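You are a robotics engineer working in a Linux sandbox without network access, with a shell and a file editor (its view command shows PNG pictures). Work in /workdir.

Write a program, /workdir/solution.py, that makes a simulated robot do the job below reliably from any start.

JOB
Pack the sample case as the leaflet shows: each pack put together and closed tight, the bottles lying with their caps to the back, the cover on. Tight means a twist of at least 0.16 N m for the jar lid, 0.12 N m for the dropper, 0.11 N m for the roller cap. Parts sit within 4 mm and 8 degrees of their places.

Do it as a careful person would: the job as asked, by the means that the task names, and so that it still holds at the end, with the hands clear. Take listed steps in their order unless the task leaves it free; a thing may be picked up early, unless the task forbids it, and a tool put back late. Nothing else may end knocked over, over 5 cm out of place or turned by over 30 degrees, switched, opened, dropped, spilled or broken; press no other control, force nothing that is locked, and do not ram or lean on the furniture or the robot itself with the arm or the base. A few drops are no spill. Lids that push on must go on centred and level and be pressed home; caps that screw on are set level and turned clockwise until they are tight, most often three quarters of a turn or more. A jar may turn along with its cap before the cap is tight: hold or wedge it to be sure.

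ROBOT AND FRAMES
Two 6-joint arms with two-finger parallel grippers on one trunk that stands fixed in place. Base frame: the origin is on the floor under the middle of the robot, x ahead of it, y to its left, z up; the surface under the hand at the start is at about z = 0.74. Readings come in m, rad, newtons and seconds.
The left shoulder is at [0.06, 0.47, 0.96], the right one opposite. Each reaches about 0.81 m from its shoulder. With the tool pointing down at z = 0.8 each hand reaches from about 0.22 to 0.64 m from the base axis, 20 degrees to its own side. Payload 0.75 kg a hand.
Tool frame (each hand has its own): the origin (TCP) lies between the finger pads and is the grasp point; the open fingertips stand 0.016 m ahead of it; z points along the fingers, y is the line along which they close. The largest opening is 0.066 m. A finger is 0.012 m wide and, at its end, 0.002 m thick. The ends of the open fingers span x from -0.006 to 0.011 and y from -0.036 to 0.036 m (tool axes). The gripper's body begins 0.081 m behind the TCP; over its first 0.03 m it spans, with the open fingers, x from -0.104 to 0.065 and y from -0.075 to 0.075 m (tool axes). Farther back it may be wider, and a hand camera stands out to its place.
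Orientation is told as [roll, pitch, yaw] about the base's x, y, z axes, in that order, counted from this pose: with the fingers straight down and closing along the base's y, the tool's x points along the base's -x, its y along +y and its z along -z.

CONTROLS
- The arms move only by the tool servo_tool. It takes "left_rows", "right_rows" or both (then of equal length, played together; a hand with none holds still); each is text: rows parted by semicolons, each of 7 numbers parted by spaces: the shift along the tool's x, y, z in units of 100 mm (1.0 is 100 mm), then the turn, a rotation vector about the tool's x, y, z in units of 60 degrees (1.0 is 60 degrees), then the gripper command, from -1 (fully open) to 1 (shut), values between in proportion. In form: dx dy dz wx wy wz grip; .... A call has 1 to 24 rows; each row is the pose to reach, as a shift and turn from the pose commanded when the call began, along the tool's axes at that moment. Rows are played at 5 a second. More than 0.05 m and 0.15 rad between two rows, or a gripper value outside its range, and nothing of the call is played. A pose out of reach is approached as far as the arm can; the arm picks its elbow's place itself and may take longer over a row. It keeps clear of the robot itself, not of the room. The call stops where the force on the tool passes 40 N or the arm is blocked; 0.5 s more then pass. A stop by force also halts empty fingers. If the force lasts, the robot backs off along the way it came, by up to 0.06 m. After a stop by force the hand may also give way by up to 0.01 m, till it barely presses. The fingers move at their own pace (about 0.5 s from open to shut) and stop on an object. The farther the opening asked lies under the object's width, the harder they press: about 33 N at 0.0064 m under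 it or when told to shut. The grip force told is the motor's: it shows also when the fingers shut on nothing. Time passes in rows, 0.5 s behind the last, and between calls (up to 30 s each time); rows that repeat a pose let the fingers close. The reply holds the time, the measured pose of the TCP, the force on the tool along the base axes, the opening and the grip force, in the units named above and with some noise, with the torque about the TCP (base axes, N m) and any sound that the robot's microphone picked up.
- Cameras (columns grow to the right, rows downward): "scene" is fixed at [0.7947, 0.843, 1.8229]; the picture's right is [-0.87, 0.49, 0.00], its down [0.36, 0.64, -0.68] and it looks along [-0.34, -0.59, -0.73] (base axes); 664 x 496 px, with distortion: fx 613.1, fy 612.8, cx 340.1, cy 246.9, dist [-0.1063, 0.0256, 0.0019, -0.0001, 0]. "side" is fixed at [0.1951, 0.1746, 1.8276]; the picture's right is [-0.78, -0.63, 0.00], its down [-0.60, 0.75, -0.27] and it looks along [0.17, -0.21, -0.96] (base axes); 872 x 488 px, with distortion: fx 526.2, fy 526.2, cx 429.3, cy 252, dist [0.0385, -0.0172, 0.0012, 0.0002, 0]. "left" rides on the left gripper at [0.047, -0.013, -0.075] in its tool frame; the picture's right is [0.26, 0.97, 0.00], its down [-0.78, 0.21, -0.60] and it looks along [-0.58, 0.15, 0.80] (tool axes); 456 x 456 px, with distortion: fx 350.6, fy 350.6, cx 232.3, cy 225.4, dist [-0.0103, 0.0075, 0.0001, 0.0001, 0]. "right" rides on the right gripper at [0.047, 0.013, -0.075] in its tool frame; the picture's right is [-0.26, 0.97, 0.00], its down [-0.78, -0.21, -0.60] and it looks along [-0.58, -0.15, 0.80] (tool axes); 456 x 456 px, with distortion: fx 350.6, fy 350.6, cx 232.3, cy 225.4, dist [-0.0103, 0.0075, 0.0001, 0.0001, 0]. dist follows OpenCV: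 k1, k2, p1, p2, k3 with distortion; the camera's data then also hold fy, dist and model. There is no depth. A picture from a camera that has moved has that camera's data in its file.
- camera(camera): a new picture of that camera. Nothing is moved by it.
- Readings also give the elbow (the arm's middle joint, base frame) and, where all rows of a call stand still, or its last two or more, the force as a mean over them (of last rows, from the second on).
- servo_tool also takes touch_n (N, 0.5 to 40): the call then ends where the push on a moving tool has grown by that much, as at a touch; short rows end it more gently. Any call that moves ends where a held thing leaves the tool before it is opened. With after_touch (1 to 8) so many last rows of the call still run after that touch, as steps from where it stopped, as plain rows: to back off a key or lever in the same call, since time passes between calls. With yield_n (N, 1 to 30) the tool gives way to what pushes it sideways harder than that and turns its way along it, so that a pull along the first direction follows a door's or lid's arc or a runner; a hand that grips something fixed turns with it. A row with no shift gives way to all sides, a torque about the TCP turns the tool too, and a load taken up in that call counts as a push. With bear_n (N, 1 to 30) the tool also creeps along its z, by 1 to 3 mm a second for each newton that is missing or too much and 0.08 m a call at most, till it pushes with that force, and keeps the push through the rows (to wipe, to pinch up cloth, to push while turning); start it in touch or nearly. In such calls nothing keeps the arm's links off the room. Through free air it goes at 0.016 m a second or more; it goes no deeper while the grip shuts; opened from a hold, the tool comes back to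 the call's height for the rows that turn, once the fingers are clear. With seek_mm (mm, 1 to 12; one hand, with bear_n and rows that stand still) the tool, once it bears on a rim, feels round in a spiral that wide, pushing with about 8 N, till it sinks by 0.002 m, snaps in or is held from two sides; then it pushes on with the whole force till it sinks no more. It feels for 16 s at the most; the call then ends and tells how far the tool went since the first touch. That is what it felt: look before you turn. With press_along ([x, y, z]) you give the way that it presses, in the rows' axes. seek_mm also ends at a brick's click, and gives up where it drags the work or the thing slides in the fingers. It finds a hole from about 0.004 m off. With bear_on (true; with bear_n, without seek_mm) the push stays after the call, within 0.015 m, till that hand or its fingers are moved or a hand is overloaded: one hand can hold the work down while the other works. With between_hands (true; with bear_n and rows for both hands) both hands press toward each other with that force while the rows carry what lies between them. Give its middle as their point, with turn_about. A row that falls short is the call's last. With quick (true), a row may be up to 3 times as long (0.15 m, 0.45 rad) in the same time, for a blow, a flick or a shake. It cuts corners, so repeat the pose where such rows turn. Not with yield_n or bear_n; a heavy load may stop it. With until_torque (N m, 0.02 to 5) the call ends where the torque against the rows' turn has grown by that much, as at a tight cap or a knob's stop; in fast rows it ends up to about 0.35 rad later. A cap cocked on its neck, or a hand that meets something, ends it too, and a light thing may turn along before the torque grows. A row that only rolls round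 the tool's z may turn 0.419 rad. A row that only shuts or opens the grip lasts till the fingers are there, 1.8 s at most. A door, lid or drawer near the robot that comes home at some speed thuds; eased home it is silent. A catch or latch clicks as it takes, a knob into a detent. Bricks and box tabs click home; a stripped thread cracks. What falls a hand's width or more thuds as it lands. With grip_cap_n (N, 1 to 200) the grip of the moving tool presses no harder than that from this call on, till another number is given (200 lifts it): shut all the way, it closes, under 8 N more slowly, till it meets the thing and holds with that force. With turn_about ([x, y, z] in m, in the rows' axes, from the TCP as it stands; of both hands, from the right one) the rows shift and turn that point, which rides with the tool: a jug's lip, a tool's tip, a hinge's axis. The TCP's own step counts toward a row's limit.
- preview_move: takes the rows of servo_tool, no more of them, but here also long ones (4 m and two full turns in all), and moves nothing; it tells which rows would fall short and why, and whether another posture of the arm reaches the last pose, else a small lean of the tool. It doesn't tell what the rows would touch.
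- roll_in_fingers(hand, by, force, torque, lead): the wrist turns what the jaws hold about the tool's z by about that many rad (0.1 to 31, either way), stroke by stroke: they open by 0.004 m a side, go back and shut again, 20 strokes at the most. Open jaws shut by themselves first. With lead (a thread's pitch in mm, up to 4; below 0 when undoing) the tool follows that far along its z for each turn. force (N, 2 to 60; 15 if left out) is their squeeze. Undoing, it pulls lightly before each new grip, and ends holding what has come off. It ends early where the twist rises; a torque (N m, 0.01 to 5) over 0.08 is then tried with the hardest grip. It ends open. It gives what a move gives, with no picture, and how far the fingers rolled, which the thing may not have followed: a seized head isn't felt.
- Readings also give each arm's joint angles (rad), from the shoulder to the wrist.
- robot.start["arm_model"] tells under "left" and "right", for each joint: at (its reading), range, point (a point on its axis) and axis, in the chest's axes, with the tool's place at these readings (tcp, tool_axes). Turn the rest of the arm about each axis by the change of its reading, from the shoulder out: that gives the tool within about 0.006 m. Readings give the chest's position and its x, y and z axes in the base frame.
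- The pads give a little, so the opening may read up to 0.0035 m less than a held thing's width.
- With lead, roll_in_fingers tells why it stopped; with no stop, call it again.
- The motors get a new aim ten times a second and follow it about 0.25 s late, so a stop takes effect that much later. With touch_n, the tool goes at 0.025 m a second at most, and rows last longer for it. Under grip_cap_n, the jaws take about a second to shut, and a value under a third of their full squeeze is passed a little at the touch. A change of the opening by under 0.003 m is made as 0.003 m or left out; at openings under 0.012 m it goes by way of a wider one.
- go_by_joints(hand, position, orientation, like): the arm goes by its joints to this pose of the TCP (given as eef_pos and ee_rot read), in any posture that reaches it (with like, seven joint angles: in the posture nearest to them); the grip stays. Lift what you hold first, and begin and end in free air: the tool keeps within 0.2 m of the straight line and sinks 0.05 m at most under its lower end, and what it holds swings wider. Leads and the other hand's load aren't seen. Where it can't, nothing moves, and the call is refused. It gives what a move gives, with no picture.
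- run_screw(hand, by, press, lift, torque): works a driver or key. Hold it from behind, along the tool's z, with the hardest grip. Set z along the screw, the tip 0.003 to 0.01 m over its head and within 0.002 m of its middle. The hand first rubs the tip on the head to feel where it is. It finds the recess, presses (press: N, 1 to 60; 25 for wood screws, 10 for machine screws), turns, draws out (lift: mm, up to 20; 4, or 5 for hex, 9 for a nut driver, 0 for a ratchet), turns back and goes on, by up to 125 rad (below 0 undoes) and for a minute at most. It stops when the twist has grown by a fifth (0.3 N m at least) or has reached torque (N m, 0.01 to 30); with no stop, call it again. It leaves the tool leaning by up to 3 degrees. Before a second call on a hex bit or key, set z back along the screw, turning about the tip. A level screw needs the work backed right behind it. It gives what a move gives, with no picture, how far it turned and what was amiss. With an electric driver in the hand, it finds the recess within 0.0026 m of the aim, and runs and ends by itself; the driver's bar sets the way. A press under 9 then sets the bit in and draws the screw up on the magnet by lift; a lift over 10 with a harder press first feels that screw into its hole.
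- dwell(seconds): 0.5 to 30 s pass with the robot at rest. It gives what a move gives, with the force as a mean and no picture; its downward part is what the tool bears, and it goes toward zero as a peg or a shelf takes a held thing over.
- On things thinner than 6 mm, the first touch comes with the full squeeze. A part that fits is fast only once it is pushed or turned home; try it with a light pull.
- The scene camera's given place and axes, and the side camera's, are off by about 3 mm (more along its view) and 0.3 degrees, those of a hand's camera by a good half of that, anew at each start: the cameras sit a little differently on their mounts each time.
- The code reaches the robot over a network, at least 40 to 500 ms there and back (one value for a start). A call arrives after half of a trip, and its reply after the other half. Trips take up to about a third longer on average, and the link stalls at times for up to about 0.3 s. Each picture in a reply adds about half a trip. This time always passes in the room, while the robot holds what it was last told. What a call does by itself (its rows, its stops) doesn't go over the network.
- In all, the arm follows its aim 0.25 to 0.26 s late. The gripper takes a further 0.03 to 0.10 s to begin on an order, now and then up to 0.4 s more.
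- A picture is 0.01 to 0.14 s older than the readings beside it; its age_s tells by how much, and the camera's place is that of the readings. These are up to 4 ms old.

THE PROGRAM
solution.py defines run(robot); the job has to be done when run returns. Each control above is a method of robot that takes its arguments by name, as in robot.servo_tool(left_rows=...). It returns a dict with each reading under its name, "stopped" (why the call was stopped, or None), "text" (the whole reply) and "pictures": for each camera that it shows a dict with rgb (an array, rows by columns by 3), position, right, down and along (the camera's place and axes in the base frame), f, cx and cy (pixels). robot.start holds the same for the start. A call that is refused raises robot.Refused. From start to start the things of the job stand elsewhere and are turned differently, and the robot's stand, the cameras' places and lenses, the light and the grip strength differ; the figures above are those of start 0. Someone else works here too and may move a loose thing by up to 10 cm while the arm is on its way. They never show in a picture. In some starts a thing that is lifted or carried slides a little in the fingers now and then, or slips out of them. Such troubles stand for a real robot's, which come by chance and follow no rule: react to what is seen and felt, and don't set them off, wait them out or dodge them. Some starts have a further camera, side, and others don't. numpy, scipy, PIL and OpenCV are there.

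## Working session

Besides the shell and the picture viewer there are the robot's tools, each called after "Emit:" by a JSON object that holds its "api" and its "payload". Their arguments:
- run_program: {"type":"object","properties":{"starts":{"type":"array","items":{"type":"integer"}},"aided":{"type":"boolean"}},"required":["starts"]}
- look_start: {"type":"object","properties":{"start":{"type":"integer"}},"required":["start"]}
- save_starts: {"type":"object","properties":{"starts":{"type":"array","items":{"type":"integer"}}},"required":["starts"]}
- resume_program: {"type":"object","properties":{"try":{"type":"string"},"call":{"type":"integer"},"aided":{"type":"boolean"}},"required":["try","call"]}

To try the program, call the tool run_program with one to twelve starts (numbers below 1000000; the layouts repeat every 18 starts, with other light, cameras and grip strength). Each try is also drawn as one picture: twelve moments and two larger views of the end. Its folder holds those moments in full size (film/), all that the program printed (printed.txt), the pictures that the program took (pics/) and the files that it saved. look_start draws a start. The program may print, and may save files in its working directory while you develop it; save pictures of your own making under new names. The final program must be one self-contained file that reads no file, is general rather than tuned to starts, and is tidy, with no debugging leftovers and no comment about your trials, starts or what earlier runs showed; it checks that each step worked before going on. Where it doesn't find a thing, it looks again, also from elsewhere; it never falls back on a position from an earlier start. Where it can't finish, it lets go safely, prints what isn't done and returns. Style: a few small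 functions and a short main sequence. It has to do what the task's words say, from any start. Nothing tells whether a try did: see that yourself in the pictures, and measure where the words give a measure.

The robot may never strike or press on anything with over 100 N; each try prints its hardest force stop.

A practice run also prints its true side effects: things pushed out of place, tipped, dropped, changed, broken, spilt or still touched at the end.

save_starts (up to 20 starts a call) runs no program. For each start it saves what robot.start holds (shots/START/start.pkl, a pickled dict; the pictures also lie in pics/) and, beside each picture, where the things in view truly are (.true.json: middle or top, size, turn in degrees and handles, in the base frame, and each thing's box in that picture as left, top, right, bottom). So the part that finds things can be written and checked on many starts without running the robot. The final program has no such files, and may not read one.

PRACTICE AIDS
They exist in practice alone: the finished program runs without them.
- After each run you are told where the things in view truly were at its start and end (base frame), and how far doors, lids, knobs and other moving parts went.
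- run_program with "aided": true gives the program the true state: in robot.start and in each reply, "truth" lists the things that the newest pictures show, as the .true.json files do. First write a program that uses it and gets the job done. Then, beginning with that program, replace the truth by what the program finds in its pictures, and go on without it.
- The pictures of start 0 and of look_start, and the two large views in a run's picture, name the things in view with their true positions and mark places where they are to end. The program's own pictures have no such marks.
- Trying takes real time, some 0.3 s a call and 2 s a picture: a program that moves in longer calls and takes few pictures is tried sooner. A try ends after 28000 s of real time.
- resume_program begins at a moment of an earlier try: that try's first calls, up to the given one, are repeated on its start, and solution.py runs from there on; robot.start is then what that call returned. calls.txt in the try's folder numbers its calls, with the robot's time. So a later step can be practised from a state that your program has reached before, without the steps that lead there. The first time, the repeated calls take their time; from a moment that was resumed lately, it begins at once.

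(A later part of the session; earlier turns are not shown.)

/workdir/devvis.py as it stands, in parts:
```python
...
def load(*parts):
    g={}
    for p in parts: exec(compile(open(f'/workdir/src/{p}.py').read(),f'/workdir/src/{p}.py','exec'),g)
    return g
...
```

```bash
cd /workdir && cat src/k_find.py; cat harness.py expbase.py exp.py solution.py last.sh ed.py off.py
```

```text
# ---------------------------------------------------------------- finding things

def scan(view, shape, pose, shifts, blur, but=(), most=60):
    """For each shift of the shape from pose: the share of its outline that lies on edges."""
    seen = inv(view.pose) @ pose
    points, tangents = view.outline(shape, seen, but)
    keep = slice(None, None, 1 + len(points) // most)
    poses = np.repeat([seen], len(shifts), 0)
    poses[:, :3, 3] += shifts @ view.pose[:3, :3]
    return view.agreement((points[keep], tangents[keep]), poses, blur) / max(len(points[keep]), 20)


def sweep(cell, view, thing, pose, reach, turns):
    """Puts a big thing where the picture shows it, within reach (m) and turns (rad) of pose; tells if it is there."""
    shifts = grid(span(reach, 4 * MM), span(reach, 4 * MM), [0])
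    best = max((score.max(), *shifts[score.argmax()], 0, 0, yaw) for yaw in span(turns, 4 * MM / thing.shape.radius)
               for score in [scan(view, thing.shape, pose @ turn(Z * yaw), shifts, 1.5, [thing], 150)])
    thing.put(shift(best[1:4]) @ pose @ turn(best[4:]))
    return adjust(cell, [view], resting(cell, thing, 3), search=False)[0].share > 0.3


def find_case(cell):
    """Finds the board, the case and the leaflet with the scene camera, swinging the arms out of its way if need be."""
    board, case, leaflet = cell['board'], cell['case'], cell['leaflet']
    for waist in (0, 1.4, 0.7):
        for arm in cell.arms[::-1]:
            cell.travel(arm, arm.home - np.eye(6)[0] * waist * arm.side, alone=False)
        view = cell.look()
        if (sweep(cell, view, board, shift([0.45, 0, BOARD_TOP]), 0.16, 8 * DEG)
                and sweep(cell, view, case, board.pose, 0.16, 25 * DEG)
                and sweep(cell, view, leaflet, board.pose @ shift(X * 0.25), 0.18, 15 * DEG)):
            return cell.room.append((TABLE, board.pose))
        board.local = case.local = leaflet.local = None
    raise Trouble('found no case')


def look_at(cell, target, distances, seen=()):
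    """A picture of a spot by the nearer hand, from a new side if there are others of it."""
    def merit(arm, q):
        eye = (arm.tool(q) @ arm.mount)[:3, 3]
        return min([0.7] + [angle(eye - target, view.pose[:3, 3] - target) for view in seen]) - 0.05 * norm(q - arm.goal)

    for arm in sorted(cell.arms, key=lambda arm: norm(arm.shoulder[:3, 3] - target)):
        if options := looking_at(cell, arm, target, distances, 10, 0.75):
            cell.travel(arm, max(options, key=lambda q: merit(arm, q)))
            return [cell.look(arm)]
    return []


def survey(cell):
    """Pictures of the whole board and the table round it."""
    spots = [(x * (-1) ** row, y, 0) for row, y in enumerate(np.linspace(-0.47, 0.47, 7)) for x in (-0.1, 0.12)]
    return [view for spot in carry(cell['board'].pose, spots) for view in look_at(cell, spot, (0.27, 0.33))]


BLUE, GREY = np.array([80, 105, 125]), (-0.08, 0.04)
COLOURS = {
    'hanger': (-0.38, 0.48, 4.16), 'cup': (0.28, 0.12, 4.44), 'lid': (0.19, -0.19, 4.84), 'liner': (-0.09, 0.05, 5.53),
    'compact': (0.46, 0.43, 4.12), 'dropper bottle': (0.27, 0.05, 3.36), 'roller bottle': (-0.34, 0.77, 4.05),
    'perfume bottle': (-0.38, -0.07, 4.83), 'dropper': (-0.08, 0.04, 5.16), 'roller cap': (-0.07, 0.04, 3.79),
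    'insert': (-0.08, 0.05, 5.25), 'perfume cap': (-0.06, 0, 5.1), 'jar': (-0.08, 0.04, 5.05),
}


def balance(cell, arm, views):
    """Sets the gains that make the board BLUE in a hand's camera."""
    spots, colours = carry(cell['board'].pose, grid(span(0.14, 0.02), span(0.42, 0.02), [0])), []
    for view in views:
        points = carry(inv(view.pose), spots)
        colours.append(sample(view.rgb, view.project(points[view.inside(view.project(points)) & ~view.hidden(points)])))
    arm.gain = BLUE / np.median(np.vstack(colours), axis=0)


RIMS = {'jar': (26.2, 18), 'cup': (24, 28), 'liner': (23.6, 8), 'lid': (26.5, 16), 'perfume cap': (11.3, 27), 'cover': (11.7, 74)}
SPOTS = np.stack(np.meshgrid(np.arange(-0.16, 0.32, 0.005), np.arange(-0.64, 0.64, 0.005), [0], indexing='ij'), -1)[:, :, 0]


def ground(cell, points):
    """The level of table, board or foam under these points."""
    def over(name):
        return (abs(carry(inv(cell[name].pose), points)[..., :2]) < cell[name].shape.corners.max(0)[:2]).all(-1)

    return np.where(over('case'), BOARD_TOP + FOAM_TOP * MM, np.where(over('board'), BOARD_TOP, TABLE_TOP))


def cue_map(cell, views, height, cue):
    """The mean of cue(view, points) over the near views, for points at this height over each spot of the table."""
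    spots = carry(cell['board'].pose, SPOTS.reshape(-1, 3))
    spots[:, 2] = ground(cell, spots) + height
    sums, counts = np.zeros((2, len(spots)))
    for view in views:
        points = carry(inv(view.pose), spots)
        near = np.flatnonzero(view.inside(view.project(points), 8) & (norm(points, axis=1) < 0.5)
                              & (unit(view.pose[:3, 3] - spots)[:, 2] > 0.55))
        near = near[~view.hidden(points[near], extra=2 * MM)]
        if len(near):
            sums[near] += cue(view, points[near])
            counts[near] += 1
    return (sums / (counts + 0.5)).reshape(SPOTS.shape[:2])


def colour_map(cell, views, colour, height, size):
    """How much each spot looks like the middle of a patch of this colour and size."""
    def likeness(view, points):
        red, green, blue = np.log(sample(cv2.blur(view.rgb, (3, 3)), view.project(points)) * view.arm.gain + 12).T
        return np.exp(-0.5 * (((np.c_[red - green, blue - green, green] - colour) / spread) ** 2).sum(1))

    spread = [0.05 + 0.2 * norm(np.subtract(colour[:2], GREY))] * 2 + [0.45]
    alike = cue_map(cell, views, height, likeness)
    return cv2.GaussianBlur(alike, (0, 0), size / 0.01) - cv2.GaussianBlur(alike, (0, 0), size / 0.004)


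def rim_map(cell, views, radius, height):
    """How clearly there is a level circle of this radius round each spot."""
    rim = ring(radius, 0, count=20)

    def roundness(view, points):
        poses = np.repeat([inv(view.pose)], len(points), 0)
        poses[:, :3, 3] = points
        return np.max([view.agreement((rim + nudge, np.cross(rim, Z)), poses, 1.5)
                       for nudge in grid([-1.25, 1.25], [-1.25, 1.25], [0]) * MM], axis=0) / len(rim)

    return cue_map(cell, views, height, roundness)


def likely_spots(cell, thing, views):
    """The free places on the table where the pictures most look like a thing."""
    for view in views:
        cell.furnish(view)
    low, size, high = np.sort(np.ptp(thing.shape.corners, axis=0)) / 2
    maps = [rim_map(cell, views, *np.multiply(RIMS[thing.name], MM))] if thing.name in RIMS else []
    if thing.name in COLOURS:
        maps.append(np.maximum(*(colour_map(cell, views, COLOURS[thing.name], z, size) for z in (low, high))))
    found = []
    for scores in maps:
        for other in cell.known():
            if other.name not in ('board', 'case') and other.root not in cell.arms:
                corners = (carry(inv(cell['board'].pose) @ other.pose, other.shape.corners) - SPOTS[0, 0]) / 0.005
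                cv2.fillConvexPoly(scores, cv2.convexHull(np.int32(corners[:, [1, 0]].round())), 0)
        for least in [0.35 * scores.max()] * 4:
            if scores.max() > least:
                spot = SPOTS.reshape(-1, 3)[scores.argmax()]
                scores[norm(SPOTS - spot, axis=2) < 0.03] = 0
                found += [spot] * all(norm(spot - known) > 0.012 for known in found)
    return carry(cell['board'].pose, np.reshape(found, (-1, 3)))


def stances(cell, shape, spot, upright):
    """Poses in which a shape may rest with its middle over a spot, listed by how far it is tipped (degrees)."""
    levels = np.unique(ground(cell, spot + ring(shape.radius + 5 * MM, 0, count=8)))
    width, _, height = np.ptp(shape.corners, axis=0)
    leaning = [] if len(levels) == 1 else [15, 30] if width > height else [75, 105]
    found = {}
    for tipped in [0] if upright else [0, 90, 180] + leaning:
        lever = shape.radius * (np.sin(tipped * DEG) if shape.round else 1)
        yaws = np.linspace(0, 2 * np.pi, int(2 * np.pi * lever / min(0.006, shape.radius / 4)) + 1, endpoint=False)
        for level in levels[:1] if tipped in leaning else levels:
            found[tipped, level] = [screw([*spot[:2], level, 0, 0, yaw]) @ stance(shape, tipped)
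                                    for yaw in yaws if tipped % 180 or yaw < np.pi]
    return found


def showing(views, spot, count=4):
    """The nearest views that show a spot."""
    points = [carry(inv(view.pose), spot)[None] for view in views]
    ranked = [(norm(point), k) for k, (view, point) in enumerate(zip(views, points))
              if view.inside(view.project(point), 20)[0] and not view.hidden(point, extra=4 * MM)[0]]
    return [views[k] for _, k in sorted(ranked)[:count]]


def try_spot(cell, thing, spot, views):
    """Each pose near a spot that the edges speak for, with its Match."""
    across = span(min(0.01 + 0.3 * thing.shape.radius, 0.026), 0.002)
    shifts, scored = grid(across, across, [0]), []
    for (tipped, level), poses in stances(cell, thing.shape, spot, thing.name in ('hanger', 'cover')).items():
        scores = np.array([sum(scan(view, thing.shape, pose, shifts, 1.5, most=40) for view in views) for pose in poses])
        k, j = np.unravel_index(scores.argmax(), scores.shape)
        scored.append((scores.max(), tipped, shift(shifts[j]) @ poses[k]))
    found = []
    for score, tipped, pose in sorted(scored, key=lambda row: -row[0])[:3]:
        thing.put(pose)
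        tilt = 8 if tipped % 90 else 0.3
        match, = adjust(cell, views, Freedom(cell, thing, [2, 2, 1 + tilt / 4], [tilt, tilt, 5], shift(thing.middle)), wobble=1, search=False)
        found.append((match, thing.pose, tipped, score / len(views)))
    thing.local = None
    for view in views:
        cell.furnish(view)
    return found
"""dev: loads the sources into one namespace, logs, checkpoints"""
import os
os.environ.setdefault('OPENBLAS_NUM_THREADS','1')
import sys,glob,pickle,time,types,traceback,json
import numpy as np,cv2
cv2.setNumThreads(1)
np.set_printoptions(suppress=True,linewidth=250)
sol=types.ModuleType('sol'); sys.modules['sol']=sol
STATE=dict(calls=0,t=0,log=None,pics=0,cell=None,t0=time.time())
def note(*a):
    line=f"[{STATE['calls']} {STATE['t']:.0f}s cpu{time.process_time():.0f}] "+' '.join(str(x.round(2).tolist() if isinstance(x,np.ndarray) else round(float(x),3) if isinstance(x,(float,np.floating)) else x) for x in a)
    if STATE['log']: STATE['log'].write(line+'\n'); STATE['log'].flush()
    else: print(line)
sol.note=note; sol.H=sys.modules[__name__]
for f in sorted(glob.glob('/workdir/src/*.py')): exec(compile(open(f).read(),f,'exec'),sol.__dict__)
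NAMES={'cream jar':'jar','inner cup':'cup','jar liner':'liner','jar lid':'lid','powder compact':'compact','case cover':'cover','roller insert':'insert','kitting board':'board','sample case':'case','dropper hanger':'hanger'}
class Spy:
    def __init__(s,robot): s.robot=robot; s.start=robot.start; s.Refused=robot.Refused; s.truth={}; s.take(robot.start); s.last=robot.start; s.picture=None
    def take(s,r):
        for t in r.get('truth',[]) or []: s.truth[NAMES.get(t['name'],t['name'])]=dict(t,call=STATE['calls'])
    def __getattr__(s,name):
        def f(**kw):
            STATE['calls']+=1
            try: r=getattr(s.robot,name)(**kw)
            except s.Refused as e:
                STATE['calls']-=1; note('  REFUSED',name,str(e),{k:np.round(v,3).tolist() if isinstance(v,list) else v[:60] if isinstance(v,str) else v for k,v in kw.items()},[(s.last[h+'_joint angles'],s.last[h+'_eef_pos']) for h in('left','right') if kw.get('hand',h)==h]); raise
            s.take(r); STATE['t']=r.get('time_s',STATE['t'])
            if 'time_s' in r:
                s.last=r
                extra=[l for l in r['text'].split('\n') if not l.startswith(('left_','right_','time_s','chest','truth')) and 'joints allow' not in l]
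                if extra: note('  said',name,extra,[r[h+'_joint angles'] for h in('left','right')] if r.get('stopped') else '')
            else: s.picture=r['pictures'][kw['camera']]; STATE['pics']+=1
            return r
        return f
def begin(robot):
    STATE['log']=open('log.txt','w'); return Spy(robot)
def save(cell,tag):
    robot=cell.robot; cell.robot=None
    pickle.dump((cell,STATE['calls']),open(f'cp_{tag}.pkl','wb')); cell.robot=robot; note('CHECKPOINT',tag,STATE['calls'])
def restore(robot,path):
    cell,STATE['calls']=pickle.load(open('/workdir/runs/'+path,'rb')); cell.robot=robot
    for t in cell.things.values(): t.shape=sol.SHAPES[t.name]
    cell.heard=''; cell.room=[(sol.TABLE,cell['board'].pose)]
    for a in cell.arms:
        a.read(robot.start)
        if not hasattr(a,'trails'): a.trails=np.zeros((2,6))
        if not hasattr(a,'push'): a.push=np.zeros(3); a.target=a.goal+a.trim
    return cell
def true_pose(t,name):
    s=sol; h=t['size'][2]
    if name=='board': return s.shift([*t['centre'][:2],0.75])
    if name in('case','hanger'): return s.shift([*t['centre'][:2],0.75])
    T=s.shift(t['centre'])@s.turn(s.Z*t['yaw']*s.DEG)@s.turn(s.Y*t['tilt']*s.DEG)@s.shift([0,0,-h/2])
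    return T@s.shift([0,0,0.052]) if name=='dropper' else T

import copyreg
def _shape(key): return SH[key]
SH=dict(sol.SHAPES,LEAFLET=sol.TABLE,TABLE=sol.TABLE,UNKNOWN=sol.UNKNOWN,STAND=sol.STAND); KEY={id(v):k for k,v in SH.items()}
copyreg.pickle(sol.Shape,lambda s:(_shape,(KEY[id(s)],)) if id(s) in KEY else (object.__new__,(sol.Shape,),s.__dict__))
copyreg.pickle(sol.View,lambda v:(type(None),()))
_look=sol.Cell.look
def look(cell,arm=None):
    v=_look(cell,arm); robot=cell.robot
    if isinstance(robot,Spy):
        os.makedirs('looks',exist_ok=True); cell.robot=None; v.tag=f"{STATE['calls']:04d}"
        pickle.dump((cell,arm,robot.picture,robot.truth),open(f"looks/{v.tag}.pkl",'wb')); cell.robot=robot
    return v
sol.Cell.look=look
class Fake:
    Refused=KeyError
    def __init__(s,p): s.p=p
    def dwell(s,**k): return {}
    def camera(s,camera): return {'pictures':{camera:s.p}}
def replay(path):
    cell,arm,p,truth=pickle.load(open(path,'rb')); cell.robot=Fake(p); v=_look(cell,arm); v.truth=truth; v.tag=os.path.basename(path)[:-4]; return cell,v
def overlay(cell,v,things,k=2,half=None,at=None):
    from devvis import draw
    cell.furnish(v); p=v.project(sol.carry(things[0].seen(v),things[0].shape.middle) if at is None else at)
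    return draw(sol.__dict__,v,[(t.shape,t.seen(v),[t]) for t in things],k,None if half is None else (*p,half))
def show(cell,v,things,tag,k=2,half=110):
    cv2.imwrite(f's_{tag}.png',overlay(cell,v,things,k,half)[...,::-1])

def crash():
    t,e,tb=sys.exc_info(); note('CRASH',t.__name__,e,'|',' < '.join(f'{f.name}:{f.lineno}' for f in traceback.extract_tb(tb)[::-1]))
def setup(robot):
    cell=Cell(robot)
    for n in ('case','board','hanger'): cell[n].put(H.true_pose(robot.truth[n],n))
    cell.room=[(TABLE,cell['board'].pose),(LEAFLET,cell['case'].pose),(UNKNOWN,cell['board'].pose)]
    for a in cell.arms:
        a.anchor()
    for a in cell.arms[::-1]: cell.park(a)
    for a in cell.arms: calibrate(cell,a); cell.park(a)
    cell.room.pop()
    for n in cell.things: cell[n].put(H.true_pose(robot.truth[n],n))
    H.save(cell,'cal'); return cell
def err(a): return small_step(a.aim,a.pose)*1000
def truth(robot,*names):
    robot.camera(camera='scene')
    for n in names:
        t=robot.truth[n]; note('  TRUE',n,(np.array(t['centre'])*1000).round(),t['yaw'],t['tilt'],'' if t['call']==H.STATE['calls'] else 'OLD',{k:v for k,v in t.items() if k not in('name','centre','size','yaw','tilt','box','call','foot_top_z')} or '')
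def snap(robot,cam,tag):
    cv2.imwrite(f's_{tag}.png',(255*(robot.camera(camera=cam)['pictures'][cam]['rgb'][...,::-1]/255)**.75).astype(np.uint8))
def raw(a,tag,wait=1):
    if wait: a.cell.call('dwell',seconds=wait)
    qc=posture(inv(a.shoulder)@a.order)
    note(tag,'defl',((qc-a.q+sag_and_slack(a.q)[0])*1000).round().astype(int),'F',a.force,'T',a.torque,'off',((a.pose[:3,3]-a.aim[:3,3])*1000).round(1),'z',round(a.pose[2,3]*1000,1),'op',round(a.opening*1000,1),a.cell.robot.last[a.name+'_grip_force'])
def true_shift(robot,thing):
    """moves the thing's believed pose so that its middle is the true one"""
    robot.camera(camera='scene'); t=robot.truth[thing.name]
    d=np.array(t['centre'])-carry(thing.pose,thing.shape.middle); thing.put(shift(d)@thing.pose,thing.parent); note('  shifted',thing.name,d*1000,'tilt',t['tilt'],'' if t['call']==H.STATE['calls'] else 'OLD')
def lying(t,way=0):
    return shift(t['centre'])@turn(Z*(t['yaw']+way)*DEG)@turn(Y*np.pi/2)@shift(-Z*t['size'][2]/2)
def lookat(cell,a,p,n,d=(.14,.18)):
    vs=[]
    for q in looking_at(cell,a,p,d,n): cell.travel(a,q); vs.append(cell.look(a))
    return vs
def go(robot):
    cell=Cell(robot); cell.room=[(UNKNOWN,np.eye(4))]
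    for a in cell.arms: a.anchor()
    T0={k:dict(v) for k,v in robot.truth.items()}
    find_case(cell)
    for a in cell.arms: calibrate(cell,a)
    note('SURVEY'); survey(cell)
    for a in cell.arms: cell.park(a)
    cell.look(); H.save(cell,'survey')
    d=cell['case'].pose@inv(H.true_pose(robot.truth['case'],'case')); cell.room.pop(0)
    for n in cell.things:
        t=robot.truth.get(n)
        if t and n not in('case','board'):
            t=dict(t,yaw=t['yaw']+90*(n=='perfume bottle' and t['tilt']<45)); cell[n].put(d@H.true_pose(t,n))
    note('CLOSE')
    for t in sorted(cell.known(),key=lambda t:t.middle[1]):
        if t.name in('case','board'): continue
        vs=[]
        for k in range(2): vs+=look_at(cell,t.middle,(.16,.21),vs)
        note('  of',t.name,[v.tag for v in vs])
    for n,t in robot.truth.items():
        if n in T0 and norm(np.subtract(t['centre'],T0[n]['centre']))>.003: note('MOVED',n,T0[n]['centre'],t['centre'])
import sys; sys.path.insert(0,'/workdir')
import harness
def run(robot):
    g=dict(harness.sol.__dict__,H=harness); [exec(compile(open(f'/workdir/{f}.py').read(),f'/workdir/{f}.py','exec'),g) for f in ('expbase','exp')]
    try: g['go'](harness.begin(robot))
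    except Exception:
        import traceback; harness.crash()
#!/bin/bash
d=$(ls -d /workdir/runs/* | tail -1); cat $d/log.txt | cut -d' ' -f4- | grep -v "${2:-xxxx}" | cut -c1-${1:-190}
tail -1 $d/log.txt | cut -d' ' -f1-3
python3 - $d <<'P'
import sys,glob,os
from lib_dev import *
fs=sorted(glob.glob(sys.argv[1]+'/s_*.png'),key=os.path.getmtime)
if fs: sheet([np.array(Image.open(f)) for f in fs],'a',min(4,len(fs)),1 if len(fs)<5 else .8,[os.path.basename(f)[2:-4] for f in fs])
P
def sub(p,a,b):
    p='/workdir/'+p; s=open(p).read(); assert s.count(a)==1,(p,a,s.count(a)); open(p,'w').write(s.replace(a,b))
def cut(p,a,b,new):
    """replaces from the start of a up to the start of b (or the end)"""
    p='/workdir/'+p; s=open(p).read(); i=s.index(a); j=s.index(b,i+1) if b else len(s); open(p,'w').write(s[:i]+new+s[j:])
import harness as H,pickle,time
from lib_dev import *
globals().update({k:v for k,v in H.sol.__dict__.items() if not k.startswith('__')})
def cp(path):
    cell,_=pickle.load(open('/workdir/runs/'+path,'rb'))
    for t in cell.things.values(): t.shape=SHAPES[t.name]
    return cell
def why(cell,a,T,opening,but=()):
    q=a.posture(T)
    if q is None: return 'no posture',posture(inv(a.shoulder)@T)
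    b=a.balls(q,opening); out=[]
    for shape,m,back in cell.obstacles(a,but):
        d=shape.distance(carry(back,b[:,:3]))-b[:,3]
        if d.min()<.012: out.append((H.KEY[id(shape)],round(d.min()*1000,1),int(d.argmin())))
    return q.round(2),round(ease(q),2),out
```

```bash
cd /workdir && cat dry.py data.py lib_dev.py devvis.py t24.py t29.py
```

```text
"""dev: runs the planning of the whole job with a perfect make-believe robot"""
from off import *
S=H.sol
class Rob:
    Refused=KeyError
    def __init__(s,n): s.start=start(n)
def call(cell,control,**k): H.STATE['calls']+=1; cell.heard+='snap'; return {'stopped':None}
def play(arm,path,**o):
    arm.goal=arm.q=path[-1]; H.STATE['calls']+=1+len(path)//24; H.STATE['t']+=len(path)/5+1; arm.cell.heard+='snap'
    if arm.grip>arm.opening-.002 or not getattr(arm,'held',0): arm.opening=arm.grip; arm.held=0
S.Arm.play=play; S.Cell.call=call
def look(cell,arm=None): H.STATE['calls']+=2; H.STATE['pics']+=1
S.Cell.look=look; S.adjust=lambda cell,views,*f,**k:[.7]*len(f); H.show=lambda *a,**k:None
def close_on(arm,thing,grip):
    S.creep_to(arm,thing.pose@grip.pose,arm.aim[:3,2]); arm.grip=0; arm.opening=grip.width; arm.held=1
S.close_on=close_on
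def twist_tight(arm,giver,axis,twist): arm.follow(S.turning(arm.aim,axis,3)); return True
S.twist_tight=twist_tight
def layout(n,flip=0):
    cell=Cell(Rob(n)); T={H.NAMES.get(k,k):v for k,v in truth(n).items()}
    for name in cell.things:
        if name not in T: print('  not in truth',name); continue
        t=dict(T[name])
        if name=='perfume bottle' and t['tilt']<45: t['yaw']+=90
        if flip and t['tilt']>45: t['yaw']+=180
        cell[name].put(H.true_pose(t,name))
    cell.room=[(TABLE,cell['board'].pose),(LEAFLET,cell['board'].pose)]
    for a in cell.arms: a.q=a.goal=a.home
    return cell
def steps_of(cell):
    R=cell.right; c=cell
    return [('jar',lambda:S.fit_on(c,c.arms,'jar')),('cup',lambda:S.fit_on(c,c.arms,'cup')),('liner',lambda:S.fit_on(c,c.arms,'liner')),('lid',lambda:S.fit_on(c,c.arms,'lid')),
      ('screw lid',lambda:S.screw_on(c,c.left,c['lid'],.16,22.5)),
      ('stand d',lambda:S.stand_ready(c,c['dropper bottle'])),('dropper',lambda:S.fit_on(c,[R],'dropper')),('screw d',lambda:S.screw_on(c,R,c['dropper'],.12,62)),
      ('stand r',lambda:S.stand_ready(c,c['roller bottle'])),('insert',lambda:S.fit_on(c,[R],'insert')),('press i',lambda:S.press_home(c,R,c['insert'],16,.0105,55)),
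      ('rcap',lambda:S.fit_on(c,[R],'roller cap')),('screw r',lambda:S.screw_on(c,R,c['roller cap'],.11,52)),
      ('stand p',lambda:S.stand_ready(c,c['perfume bottle'])),('pcap',lambda:S.fit_on(c,[R],'perfume cap')),('press p',lambda:S.press_home(c,R,c['perfume cap'],27,.008,60.5)),
      ('perfume',lambda:S.fit_on(c,c.arms,'perfume bottle')),('compact',lambda:S.fit_on(c,c.arms,'compact')),('cover',lambda:S.fit_on(c,c.arms,'cover'))]
if __name__=='__main__':
    import sys,io
    verbose='-v' in sys.argv
    for n in [int(a) for a in sys.argv[1:] if a.isdigit()]:
        for flip in (0,1) if '-f' in sys.argv else (0,):
            log=io.StringIO(); H.STATE.update(log=None if verbose else log,calls=0,t=0,pics=0); cell=layout(n,flip); t0=time.time(); res='OK'
            for name,step in steps_of(cell):
                try: step()
                except Trouble as e: res=f'FAIL {name}: {e}'; break
            L=log.getvalue().splitlines()
            print(n,flip,res,'calls',H.STATE['calls'],'pics',H.STATE['pics'],'cpu',round(time.time()-t0),'reloc',[' '.join(l.split('relocate ')[1].split('[')[0].split()) for l in L if 'relocate' in l],'low',[' '.join(l.split('grasp ')[1].split('[')[0].split()) for l in L if 'grasp' in l and float(l.split('[')[1].split()[-1] if 0 else l.rsplit('[',1)[0].split()[-1])<1.1],flush=True)
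"""dev: survey datasets"""
from off import *
import re,io,os
def dataset(run):
    cell,_=pickle.load(open(f'/workdir/runs/{run}/cp_survey.pkl','rb'))
    log=open(f'/workdir/runs/{run}/log.txt').read(); close=int(re.search(r'\[(\d+) .*CLOSE',log)[1]); sv=int(re.search(r'\[(\d+) .*SURVEY',log)[1])
    of={m[1]:eval(m[2]) for m in re.finditer(r'of (.*) (\[.*\])',log)}
    def get(tag):
        c,arm,p,tr=pickle.load(open(f'/workdir/runs/{run}/looks/{tag}.pkl','rb'))
        for a,b in zip(cell.arms,c.arms): a.q,a.opening=b.q,b.opening
        cell.robot=H.Fake(p); v=H._look(cell,arm and (cell.left if arm.name=='left' else cell.right)); v.tag=tag; v.truth=tr; return v
    tags=[os.path.basename(f)[:-4] for f in sorted(glob.glob(f'/workdir/runs/{run}/looks/*'))]
    cell.things['leaflet']=lf=Thing('leaflet',SHAPES['leaflet']); cache=f'/workdir/runs/{run}/leaflet.npy'
    if not os.path.exists(cache):
        ok=sweep(cell,get([t for t in tags if int(t)<=close][-1]),lf,cell['board'].pose@shift(X*.25),.18,15*DEG); np.save(cache,lf.pose); print(run,ok,(unscrew(inv(cell['board'].pose)@lf.pose)*[1e3,1e3,1e3,57,57,57]).round())
    lf.put(np.load(cache))
    views=[get(t) for t in tags if int(t)<=close]; scene=views[-1]; views=[v for v in views if v.arm]
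    tr=scene.truth; d=cell['case'].pose@inv(H.true_pose(tr['case'],'case')); true={}
    for n in cell.things:
        if n in tr and n not in('case','board'):
            t=dict(tr[n],yaw=tr[n]['yaw']+90*(n=='perfume bottle' and tr[n]['tilt']<45)); true[n]=d@H.true_pose(t,n)
    cell.room=[r for r in cell.room if r[0] is not UNKNOWN]
    return cell,views,true,lambda name:[get(t) for t in of[name]],scene
import os
def runs(): return sorted(os.path.basename(os.path.dirname(f)) for f in glob.glob('/workdir/runs/*/cp_survey.pkl'))
import json,glob,pickle,numpy as np,cv2
from PIL import Image
def truth(s):
    out={}
    for f in glob.glob(f'/workdir/shots/{s}/pics/*.true.json'):
        for t in json.load(open(f))['things']: out[t['name']]=t
    return out
def start(s): return pickle.load(open(f'/workdir/shots/{s}/start.pkl','rb'))
def sheet(ims,name,cols=4,k=1.0,labels=None):
    ims=[cv2.resize(np.ascontiguousarray(i),None,fx=k,fy=k,interpolation=cv2.INTER_CUBIC if k>1 else cv2.INTER_AREA) if k!=1 else np.ascontiguousarray(i).copy() for i in ims]
    ims=[np.dstack([i]*3) if i.ndim==2 else i for i in ims]
    h=max(i.shape[0] for i in ims); w=max(i.shape[1] for i in ims); rows=-(-len(ims)//cols)
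    S=np.zeros((rows*h,cols*w,3),np.uint8)
    for n,i in enumerate(ims):
        y,x=n//cols*h,n%cols*w; S[y:y+i.shape[0],x:x+i.shape[1]]=i
        if labels is not None: cv2.putText(S,str(labels[n]),(x+3,y+15),0,0.5,(255,255,0),1,cv2.LINE_AA)
    Image.fromarray(S).save(f'/workdir/view/{name}.png')
def gam(im,g=0.6): return (255*(im/255.)**g).astype(np.uint8)
def shots_of(run):
    L=pickle.load(open(f'/workdir/runs/{run}/log.pkl','rb'))
    return [dict(cam=e['kw']['camera'],pic=e['r']['pictures'][e['kw']['camera']],r=e['last'],cmd=e['cmd'],what=e.get('what')) for e in L if e['name']=='camera']
import sys
from lib_dev import *
def load(*parts):
    g={}
    for p in parts: exec(compile(open(f'/workdir/src/{p}.py').read(),f'/workdir/src/{p}.py','exec'),g)
    return g
np.set_printoptions(suppress=True,linewidth=200)
def draw(g,view,items,k=2,box=None):
    im=cv2.resize(gam(view.rgb,.7),None,fx=k,fy=k,interpolation=cv2.INTER_CUBIC)
    for shape,pose,*rest in items:
        o=view.outline(shape,pose,rest[0] if rest else ())
        if not len(o[0]): continue
        uv=view.project(g['carry'](pose,o[0])); off,w,*_=view.edges(o,pose,2)
        for (u,v),a in zip(uv,w):
            x,y=int(round((u+.5)*k-.5)),int(round((v+.5)*k-.5)); r=1 if k>1.5 else 0
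            im[y:y+1+r,x:x+1+r]=(0,255,0) if a>0.3 else (255,0,0)
    if box is not None:
        u,v,h=box; im=cv2.getRectSubPix(im,(int(2*h*k),int(2*h*k)),(float(round(u*k)),float(round(v*k))))
    return im
from scipy.spatial import cKDTree
def shape_rates(build,s,keys):
    base=build(s); D={}
    for k in keys:
        s2=dict(s); s2[k]+=1e-2; b=build(s2)
        d,i=cKDTree(b.points).query(base.points); dd=(b.points[i]-base.points)/1e-2; dd[d>5e-5]=0; D[k]=dd
    return base,np.stack([D[k] for k in keys],-1),cKDTree(base.points)
from data import *
import sys
H.sol.note=lambda *a:None
ORDER=['hanger','dropper','cup','compact','dropper bottle','roller bottle','perfume bottle','liner','lid','roller cap','cover','insert','perfume cap','jar']
out={}
for r in runs()[int(sys.argv[1])::2]:
    cell,views,true,close,scene=dataset(r); t0=time.time()
    for n in true:
        cell[n].local=None
        if abs(true[n][2,2])<.5 and n in('dropper bottle','perfume bottle','perfume cap'): M=shift(carry(true[n],SHAPES[n].middle)); true[n]=M@turn(-Z*np.pi/2)@inv(M)@true[n]
    for v in views: cell.furnish(v)
    for a in cell.arms: balance(cell,a,[v for v in views if v.arm is a])
    for n in ORDER:
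        t=cell[n]; m=carry(true[n],t.shape.middle); t1=time.time()
        if n!='dropper':
            rows=[]
            for k,spot in enumerate(likely_spots(cell,t,views)):
                vs=showing(views,spot+Z*t.shape.middle[2]*(2 if n=='cover' else .7))
                for match,pose,tipped,sc in (try_spot(cell,t,spot,vs) if vs else []):
                    rows.append(dict(k=k,nv=len(vs),share=match.share,count=match.count,tipped=tipped,scan=sc,d=norm(carry(pose,t.shape.middle)-m)*1000,ang=angle(pose[:3,2],true[n][:3,2])/DEG,pose=pose))
            out[r[9:],n]=rows,time.time()-t1; t1=time.time(); cs=close(n); rows=[]
            for v in cs: cell.furnish(v)
            vs=showing(cs+views,m+[.003,.002,0])
            for match,pose,tipped,sc in try_spot(cell,t,m+[.003,.002,0],vs):
                rows.append(dict(k=0,nv=len(vs),share=match.share,count=match.count,tipped=tipped,scan=sc,d=norm(carry(pose,t.shape.middle)-m)*1000,ang=angle(pose[:3,2],true[n][:3,2])/DEG,pose=pose))
            out[r[9:],n+' CLOSE']=rows,time.time()-t1
        t.put(true[n])
    print(r,round(time.time()-t0),flush=True,end=' ')
pickle.dump(out,open(f'/tmp/det{sys.argv[1]}.pkl','wb'))
import pickle,numpy as np
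D={**pickle.load(open('/tmp/det0.pkl','rb')),**pickle.load(open('/tmp/det1.pkl','rb'))}
def ev(r): return (r['share']-.1)*r['count']**.5*{0:1,90:1,180:.8}.get(r['tipped'],.9)
names=list(dict.fromkeys(n for _,n in D))
for n in names:
    good=[];bad=[];msgs=[];marg=[]
    for (s,m),(rows,t) in sorted(D.items()):
        if m!=n: continue
        ok=[r for r in rows if r['d']<5 and min(r['ang'],180-r['ang'])<12]; no=[r for r in rows if r['d']>25 or 'CLOSE' in n and not(r['d']<5 and (r['ang']<25 or r['ang']>155 and r['tipped']==90))]
        if not rows: msgs.append(f'{s}:none'); continue
        b=max(rows,key=ev)
        if not any(b is r for r in ok): msgs.append(f"{s}:d{b['d']:.0f} a{b['ang']:.0f} t{b['tipped']} s{b['share']:.2f} v{b['nv']}"+(f" (true s{max(ok,key=ev)['share']:.2f} v{max(ok,key=ev)['nv']})" if ok else f" (min d {min(r['d'] for r in rows):.0f})"))
        elif b['ang']>90 and b['tipped']!=90: msgs.append(f"{s}:flipped")
        if ok: good.append(max(r['share'] for r in ok))
        if no: bad.append(max(r['share'] for r in no))
    print(n,'true',np.round(np.percentile(good or [0],[0,20,50]),2),'false',np.round(np.percentile(bad or [0],[50,80,100]),2),'t',round(np.mean([t for (s,m),(r,t) in D.items() if m==n]),1),msgs)
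```

View /workdir/start0/pics/000_scene.png

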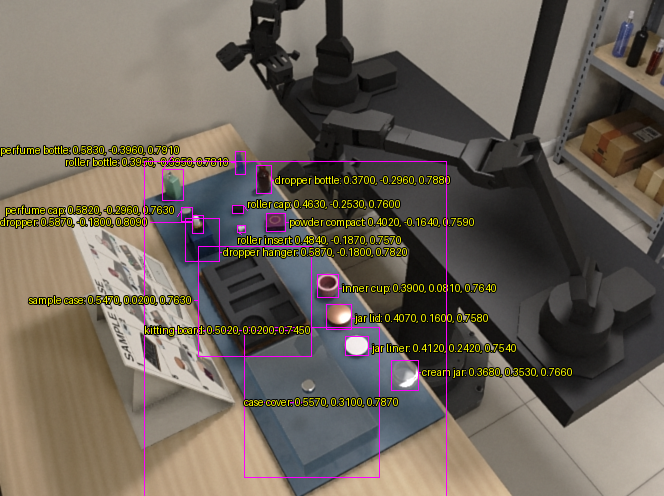

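```bash
cd /workdir && git --version 2>/dev/null; cp -r src /workdir/src_ctx7 && ls /tmp/det*.pkl && cat > t31.py <<'E'
import pickle,numpy as np
D={**pickle.load(open('/tmp/det0.pkl','rb')),**pickle.load(open('/tmp/det1.pkl','rb'))}
def ev(r): return (r['share']-.1)*r['count']**.5*{0:1,90:1,180:.8}.get(r['tipped'],.9)
names=list(dict.fromkeys(n for _,n in D))
for n in names:
    good=[];bad=[]
    for (s,m),(rows,t) in sorted(D.items()):
        if m!=n: continue
        ok=[ev(r) for r in rows if r['d']<6]; no=[ev(r) for r in rows if r['d']>25]
        if ok: good.append(max(ok))
        if no: bad.append(max(no))
    print(f'{n:22}','true',np.round(np.sort(good),1)[[0,1,2,len(good)//2]],'false',np.round(np.sort(bad),1)[-4:])
E
python3 t31.py; grep -h "adjust" runs/03[2-7]*/log.txt | cut -d' ' -f4- | cut -c1-170 | head -70
```

```text
/tmp/det0.pkl
/tmp/det1.pkl
hanger                 true [4.6 5.6 5.8 7. ] false [0.3 0.3 0.4 1.4]
hanger CLOSE           true [3.9 5.2 5.6 6.5] false []
cup                    true [ 7.   8.8  9.2 13.1] false [2.7 2.8 2.9 4. ]
cup CLOSE              true [13.9 13.9 14.2 16.1] false []
compact                true [ 7.6  8.4 10.1 13.2] false [-0.5 -0.2  1.7  2.2]
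compact CLOSE          true [11.3 13.1 13.2 14.7] false []
dropper bottle         true [2.2 3.8 4.9 5.7] false [0.3 0.5 0.6 1.2]
dropper bottle CLOSE   true [6.  6.  6.1 7.5] false [-0.5 -0.4 -0.4 -0.2]
roller bottle          true [2.8 3.1 3.2 4. ] false [0.8 0.8 0.8 1.7]
roller bottle CLOSE    true [3.  3.3 3.6 4.6] false [-0.1 -0.   0.   2.3]
perfume bottle         true [4.  4.7 4.8 6.3] false [0.5 0.8 0.9 1.3]
perfume bottle CLOSE   true [5.7 6.  6.6 8.4] false [-0.4 -0.4 -0.3 -0.1]
liner                  true [ 5.2  9.5  9.9 12.2] false [1.9 2.2 2.2 2.5]
liner CLOSE            true [12.5 13.3 13.5 14.6] false [-1.2 -0.7 -0.1]
lid                    true [ 9.6  9.6 10.  11.1] false [2.7 2.7 2.9 3.3]
lid CLOSE              true [ 9.6 10.2 10.7 12. ] false [-0.3]
roller cap             true [2.8 2.8 2.9 5.4] false [-0.1  0.3]
roller cap CLOSE       true [3.5 5.2 5.5 7.3] false []
cover                  true [4.3 4.4 4.5 6.3] false [2.  2.8 2.8 3.6]
cover CLOSE            true [2.7 3.6 5.3 7.1] false []
insert                 true [-0.   0.9  1.   2.6] false [0.5 0.7 0.9 1.3]
insert CLOSE           true [1.5 3.6 3.6 4.9] false []
perfume cap            true [1.8 1.9 2.4 3.4] false [1.8 2.  2.2 2.4]
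perfume cap CLOSE      true [4.  4.8 4.9 5.6] false []
jar                    true [2.  2.3 2.7 4.1] false [1.7 1.8 3.1 3.5]
jar CLOSE              true [3.9 4.  4.1 6.6] false []
  adjust ('jar', [1.0, 0.8, 0.0, -0.0, 0.0, -0.0], 0.32) [206]
  adjust ('jar', [0.8, -0.0, -2.3, -0.1, -0.9, -0.0], 0.42) [246]
  adjust ('jar', [-0.9, 0.1, 0.1, -0.0, 0.0, 0.0], 0.58) ('case', [0.0, -0.1, 0.0, 0.0, -0.0, -0.0], 0.53) [242, 246]
  adjust ('jar', [0.1, -0.1, -0.0, -0.0, -0.0, 0.0], 0.61) ('case', [0.1, -0.1, 0.0, 0.0, 0.0, 0.0], 0.53) [244, 223]
  adjust ('cup', [0.4, -0.7, 0.0, -0.0, 0.0, 0.0], 0.81) [144]
  adjust ('cup', [2.3, 0.1, -0.8, -0.3, -0.6, -0.1], 0.75) [142]
  adjust ('cup', [-0.1, 0.2, -0.1, -0.2, 0.5, -0.0], 0.75) ('case', [-0.5, 0.0, -0.0, 0.0, -0.0, 0.0], 0.57) [144, 236, 49]
  adjust ('cup', [-0.1, -0.1, 0.1, 0.1, -0.1, -0.0], 0.73) ('case', [-0.0, 0.2, -0.0, 0.0, -0.0, -0.0], 0.58) [144, 200, 69]
  adjust ('liner', [0.5, 0.2, 0.0, 0.0, -0.0, 0.0], 0.97) [96]
  adjust ('liner', [0.4, -0.0, -0.0, -0.1, -0.8, -0.0], 0.88) [99]
  adjust ('liner', [-0.8, 0.2, -0.5, -0.2, 0.7, -0.0], 0.79) ('case', [0.4, -0.8, 0.0, 0.0, 0.0, -0.7], 0.55) [102, 205, 73, 39]
  adjust ('liner', [-0.1, 0.0, -0.0, 0.1, -0.1, 0.0], 0.89) ('case', [-0.3, 0.2, 0.0, 0.0, 0.0, 0.0], 0.47) [102, 192, 40, 44]
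  adjust ('lid', [0.7, -0.3, 0.0, -0.0, 0.0, -0.0], 0.73) [96]
  adjust ('lid', [-0.2, 0.0, -1.1, 0.2, -1.5, 0.0], 0.63) [122]
  adjust ('lid', [0.9, -0.1, -0.7, -0.1, 0.2, -0.0], 0.69) ('case', [0.5, 0.5, 0.0, 0.0, -0.0, 0.6], 0.62) [122, 210, 18, 0, 0]
  adjust ('lid', [-0.2, -0.1, 0.2, -0.2, 0.0, -0.0], 0.69) ('case', [0.0, 0.3, 0.0, 0.0, -0.0, 0.1], 0.66) [118, 164, 0, 0, 0]
  adjust ('jar', [0.7, -0.7, 0.0, -0.0, 0.0, -0.2], 0.67) [0, 0, 0, 96]
  adjust ('jar', [-0.9, 0.0, -0.0, -0.2, -1.8, -0.1], 0.7) [0, 0, 0, 122]
  adjust ('jar', [-1.9, 4.6, 1.3, 0.2, 0.0, 0.4], 0.38) [121, 66, 0, 83]
  adjust ('jar', [2.2, -0.0, -4.8, -0.0, 2.4, 0.1], 0.37) ('case', [0.4, -0.8, 0.0, 0.0, -0.0, -0.1], 0.66) [58, 0, 57, 124, 216]
  adjust ('jar', [-0.3, -0.1, 0.0, -0.1, -1.2, -0.1], 0.63) ('case', [-0.2, 0.1, 0.0, 0.0, 0.0, 0.0], 0.69) [0, 0, 0, 122, 169]
  adjust ('dropper', [0.5, -1.0, 0.0, 0.0, 0.0, -0.0], 0.58) [124]
  adjust ('dropper', [0.6, -0.2, -1.6, -0.1, -0.4, 0.0], 0.58) [179]
  adjust ('dropper', [0.2, 0.1, -0.6, -0.0, -0.2, 0.0], 0.58) ('dropper bottle', [0.2, -0.6, 0.0, 0.0, 0.0, 0.1], 0.51) [179, 169]
  adjust ('dropper', [0.3, -0.1, 0.1, 0.0, -0.1, -0.0], 0.58) ('dropper bottle', [-0.1, 0.1, 0.0, 0.0, 0.0, 0.0], 0.5) [179, 168]
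  adjust ('dropper bottle', [-0.6, 1.5, 0.0, 0.0, 0.0, 0.1], 0.47) [82, 149]
  adjust ('dropper bottle', [-0.3, -0.1, -2.7, -0.6, 0.3, -0.1], 0.7) [70, 130]
  adjust ('dropper bottle', [0.7, 0.9, -0.7, -0.2, 0.1, 0.1], 0.54) [117, 0]
  adjust ('dropper bottle', [-1.9, -1.2, -0.3, -0.2, -0.1, -0.2], 0.63) [68, 48]
  adjust ('dropper bottle', [0.5, -0.2, 0.5, -0.1, 2.2, 0.5], 0.42) [79, 48]
  adjust ('dropper bottle', [-1.7, -0.0, 1.2, -0.2, -1.2, 0.9], 0.4) ('case', [-0.2, 0.1, 0.0, -0.0, -0.0, 0.7], 0.58) [80, 33, 49, 15, 0, 0, 76]
  adjust ('dropper bottle', [0.5, 0.0, -0.5, -0.0, -0.1, 0.2], 0.46) ('case', [0.2, 0.2, 0.0, -0.0, -0.0, 0.0], 0.66) [77, 48, 64, 2, 0, 0, 75]
  adjust ('insert', [1.7, -0.6, 0.0, 0.0, -0.0, 2.9], 0.45) [147]
  adjust ('insert', [-1.6, 0.0, -1.1, -0.1, -1.8, -0.2], 0.53) [119]
  adjust ('insert', [0.5, -0.9, 0.0, -0.0, 0.0, 0.4], 0.41) [169]
  adjust ('insert', [0.9, -0.1, 0.2, 0.1, 2.4, -0.1], 0.44) [170]
  adjust ('insert', [-0.7, -0.0, -0.1, -0.0, -1.4, 0.0], 0.57) ('roller bottle', [0.0, 0.0, 0.0, 0.0, 0.0, 0.0], 0.0) [165, 0]
  adjust ('insert', [0.2, 0.1, 0.0, -0.1, 0.1, 0.0], 0.56) ('roller bottle', [-0.4, -0.3, 0.0, -0.0, 0.0, 0.0], 0.06) [163, 129]
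  adjust ('roller bottle', [1.0, 0.3, 0.0, -0.0, 0.0, 0.1], 0.51) [124, 102]
  adjust ('roller cap', [1.2, -1.0, 0.0, -0.0, -0.0, 0.2], 0.61) [74]
  adjust ('roller cap', [-0.0, 0.1, -1.1, 0.0, 0.3, 0.1], 0.6) [92]
  adjust ('roller cap', [-0.8, 0.3, -0.8, 0.2, -5.0, -0.3], 0.55) [91]
  adjust ('roller cap', [-0.2, 2.9, 0.0, -0.0, -0.0, 0.0], 0.56) [98]
  adjust ('roller cap', [0.3, 0.4, -2.1, 0.2, -1.0, 0.4], 0.47) [90]
  adjust ('roller cap', [2.5, 0.0, 0.1, -0.1, 0.0, -0.2], 0.7) ('roller bottle', [2.5, 0.8, -0.0, -0.0, 0.0, -0.1], 0.29) [87, 127, 79]
  adjust ('roller cap', [0.1, 0.2, -0.0, 0.0, 0.0, -0.0], 0.77) ('roller bottle', [0.5, -0.1, -0.0, -0.0, 0.0, -0.2], 0.3) [87, 131, 14]
  adjust ('roller bottle', [-3.7, -0.5, 0.0, 0.0, 0.0, -0.0], 0.72) [12, 0, 82]
  adjust ('roller bottle', [0.6, -0.4, -3.7, 0.4, 0.1, 0.0], 0.51) [56, 0, 80]
  adjust ('roller bottle', [-0.3, 0.4, 0.5, -0.7, -0.1, -0.6], 0.5) [116, 0, 29]
  adjust ('roller bottle', [-3.6, -0.3, 0.0, 0.0, 0.0, -0.0], 0.72) [13, 0, 83]
  adjust ('roller bottle', [0.2, -0.2, -3.2, -0.3, -0.3, -0.1], 0.56) [48, 0, 82]
  adjust ('roller bottle', [-0.9, -0.1, -0.0, -0.5, 0.0, -0.3], 0.51) [116, 0, 36]
  adjust ('roller bottle', [-0.9, 1.3, -0.2, -0.1, 0.1, 0.3], 0.49) [117, 0, 18]
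  adjust ('roller bottle', [0.2, -0.0, 0.6, -0.1, -0.1, 0.3], 0.58) [74, 0, 74]
  adjust ('roller bottle', [-1.7, 0.3, 0.4, -0.5, 0.4, -1.0], 0.48) [105, 0, 50]
  adjust ('roller bottle', [0.3, 0.3, -0.7, -0.1, 0.2, 0.1], 0.53) ('case', [0.3, -1.5, 0.0, 0.0, -0.0, 0.2], 0.48) [105, 0, 49, 89, 31, 0, 0, 53, 26, 59]
  adjust ('roller bottle', [0.0, 0.0, -0.2, 0.0, 0.2, 0.1], 0.58) ('case', [-0.6, -0.2, 0.3, -0.0, -0.0, -0.1], 0.49) [105, 0, 49, 105, 0, 48, 89, 2, 0, 0, 53, 28, 63, 73
  adjust ('perfume cap', [0.7, -1.9, -0.0, 0.0, 0.0, -0.1], 0.49) [96]
  adjust ('perfume cap', [0.8, -0.4, -1.8, -0.2, 1.1, -0.0], 0.49) [86]
  adjust ('perfume cap', [-1.1, 0.6, 0.4, 0.7, -0.1, 0.2], 0.41) ('perfume bottle', [-0.3, 0.0, -0.0, 0.0, 0.0, 0.7], 0.52) [87, 272]
  adjust ('perfume cap', [0.1, 0.2, -0.0, -0.2, -0.0, 0.0], 0.48) ('perfume bottle', [-0.1, 0.2, -0.5, -0.0, 0.0, 0.1], 0.51) [86, 86, 282, 225]
  adjust ('perfume bottle', [0.3, -0.6, -0.0, -0.0, -0.0, -1.4], 0.64) [126, 96]
  adjust ('perfume bottle', [-1.2, 0.9, 0.0, 0.0, -0.0, 1.5], 0.48) [124, 72]
  adjust ('perfume bottle', [-0.9, 0.2, -0.6, 0.2, 0.2, 0.6], 0.54) [84, 72]
  adjust ('perfume bottle', [2.1, 0.0, -0.2, -0.2, -1.0, 0.3], 0.42) [85, 51]
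  adjust ('perfume bottle', [-2.9, 0.5, 0.0, -0.0, -0.0, 1.0], 0.7) [100, 18]
  adjust ('perfume bottle', [0.1, 0.3, 0.4, 0.3, -0.2, 0.4], 0.59) [100, 33]
  adjust ('perfume bottle', [0.2, -0.4, 0.2, 0.2, -2.6, -0.1], 0.54) ('case', [-2.0, -3.8, 0.0, -0.0, -0.0, -0.1], 0.32) [93, 34, 103, 0, 0, 0, 0, 37, 26, 30, 6, 35]
  adjust ('perfume bottle', [-0.1, -0.1, 0.0, 0.2, -0.8, 0.2], 0.52) ('case', [-0.0, 0.0, 0.5, 0.0, -0.0, -0.1], 0.32) [100, 30, 100, 30, 112, 0, 0, 0, 0, 0, 27, 26, 0, 5
  adjust ('compact', [0.8, -1.1, 0.0, -0.0, -0.0, 0.4], 0.66) [229]
```

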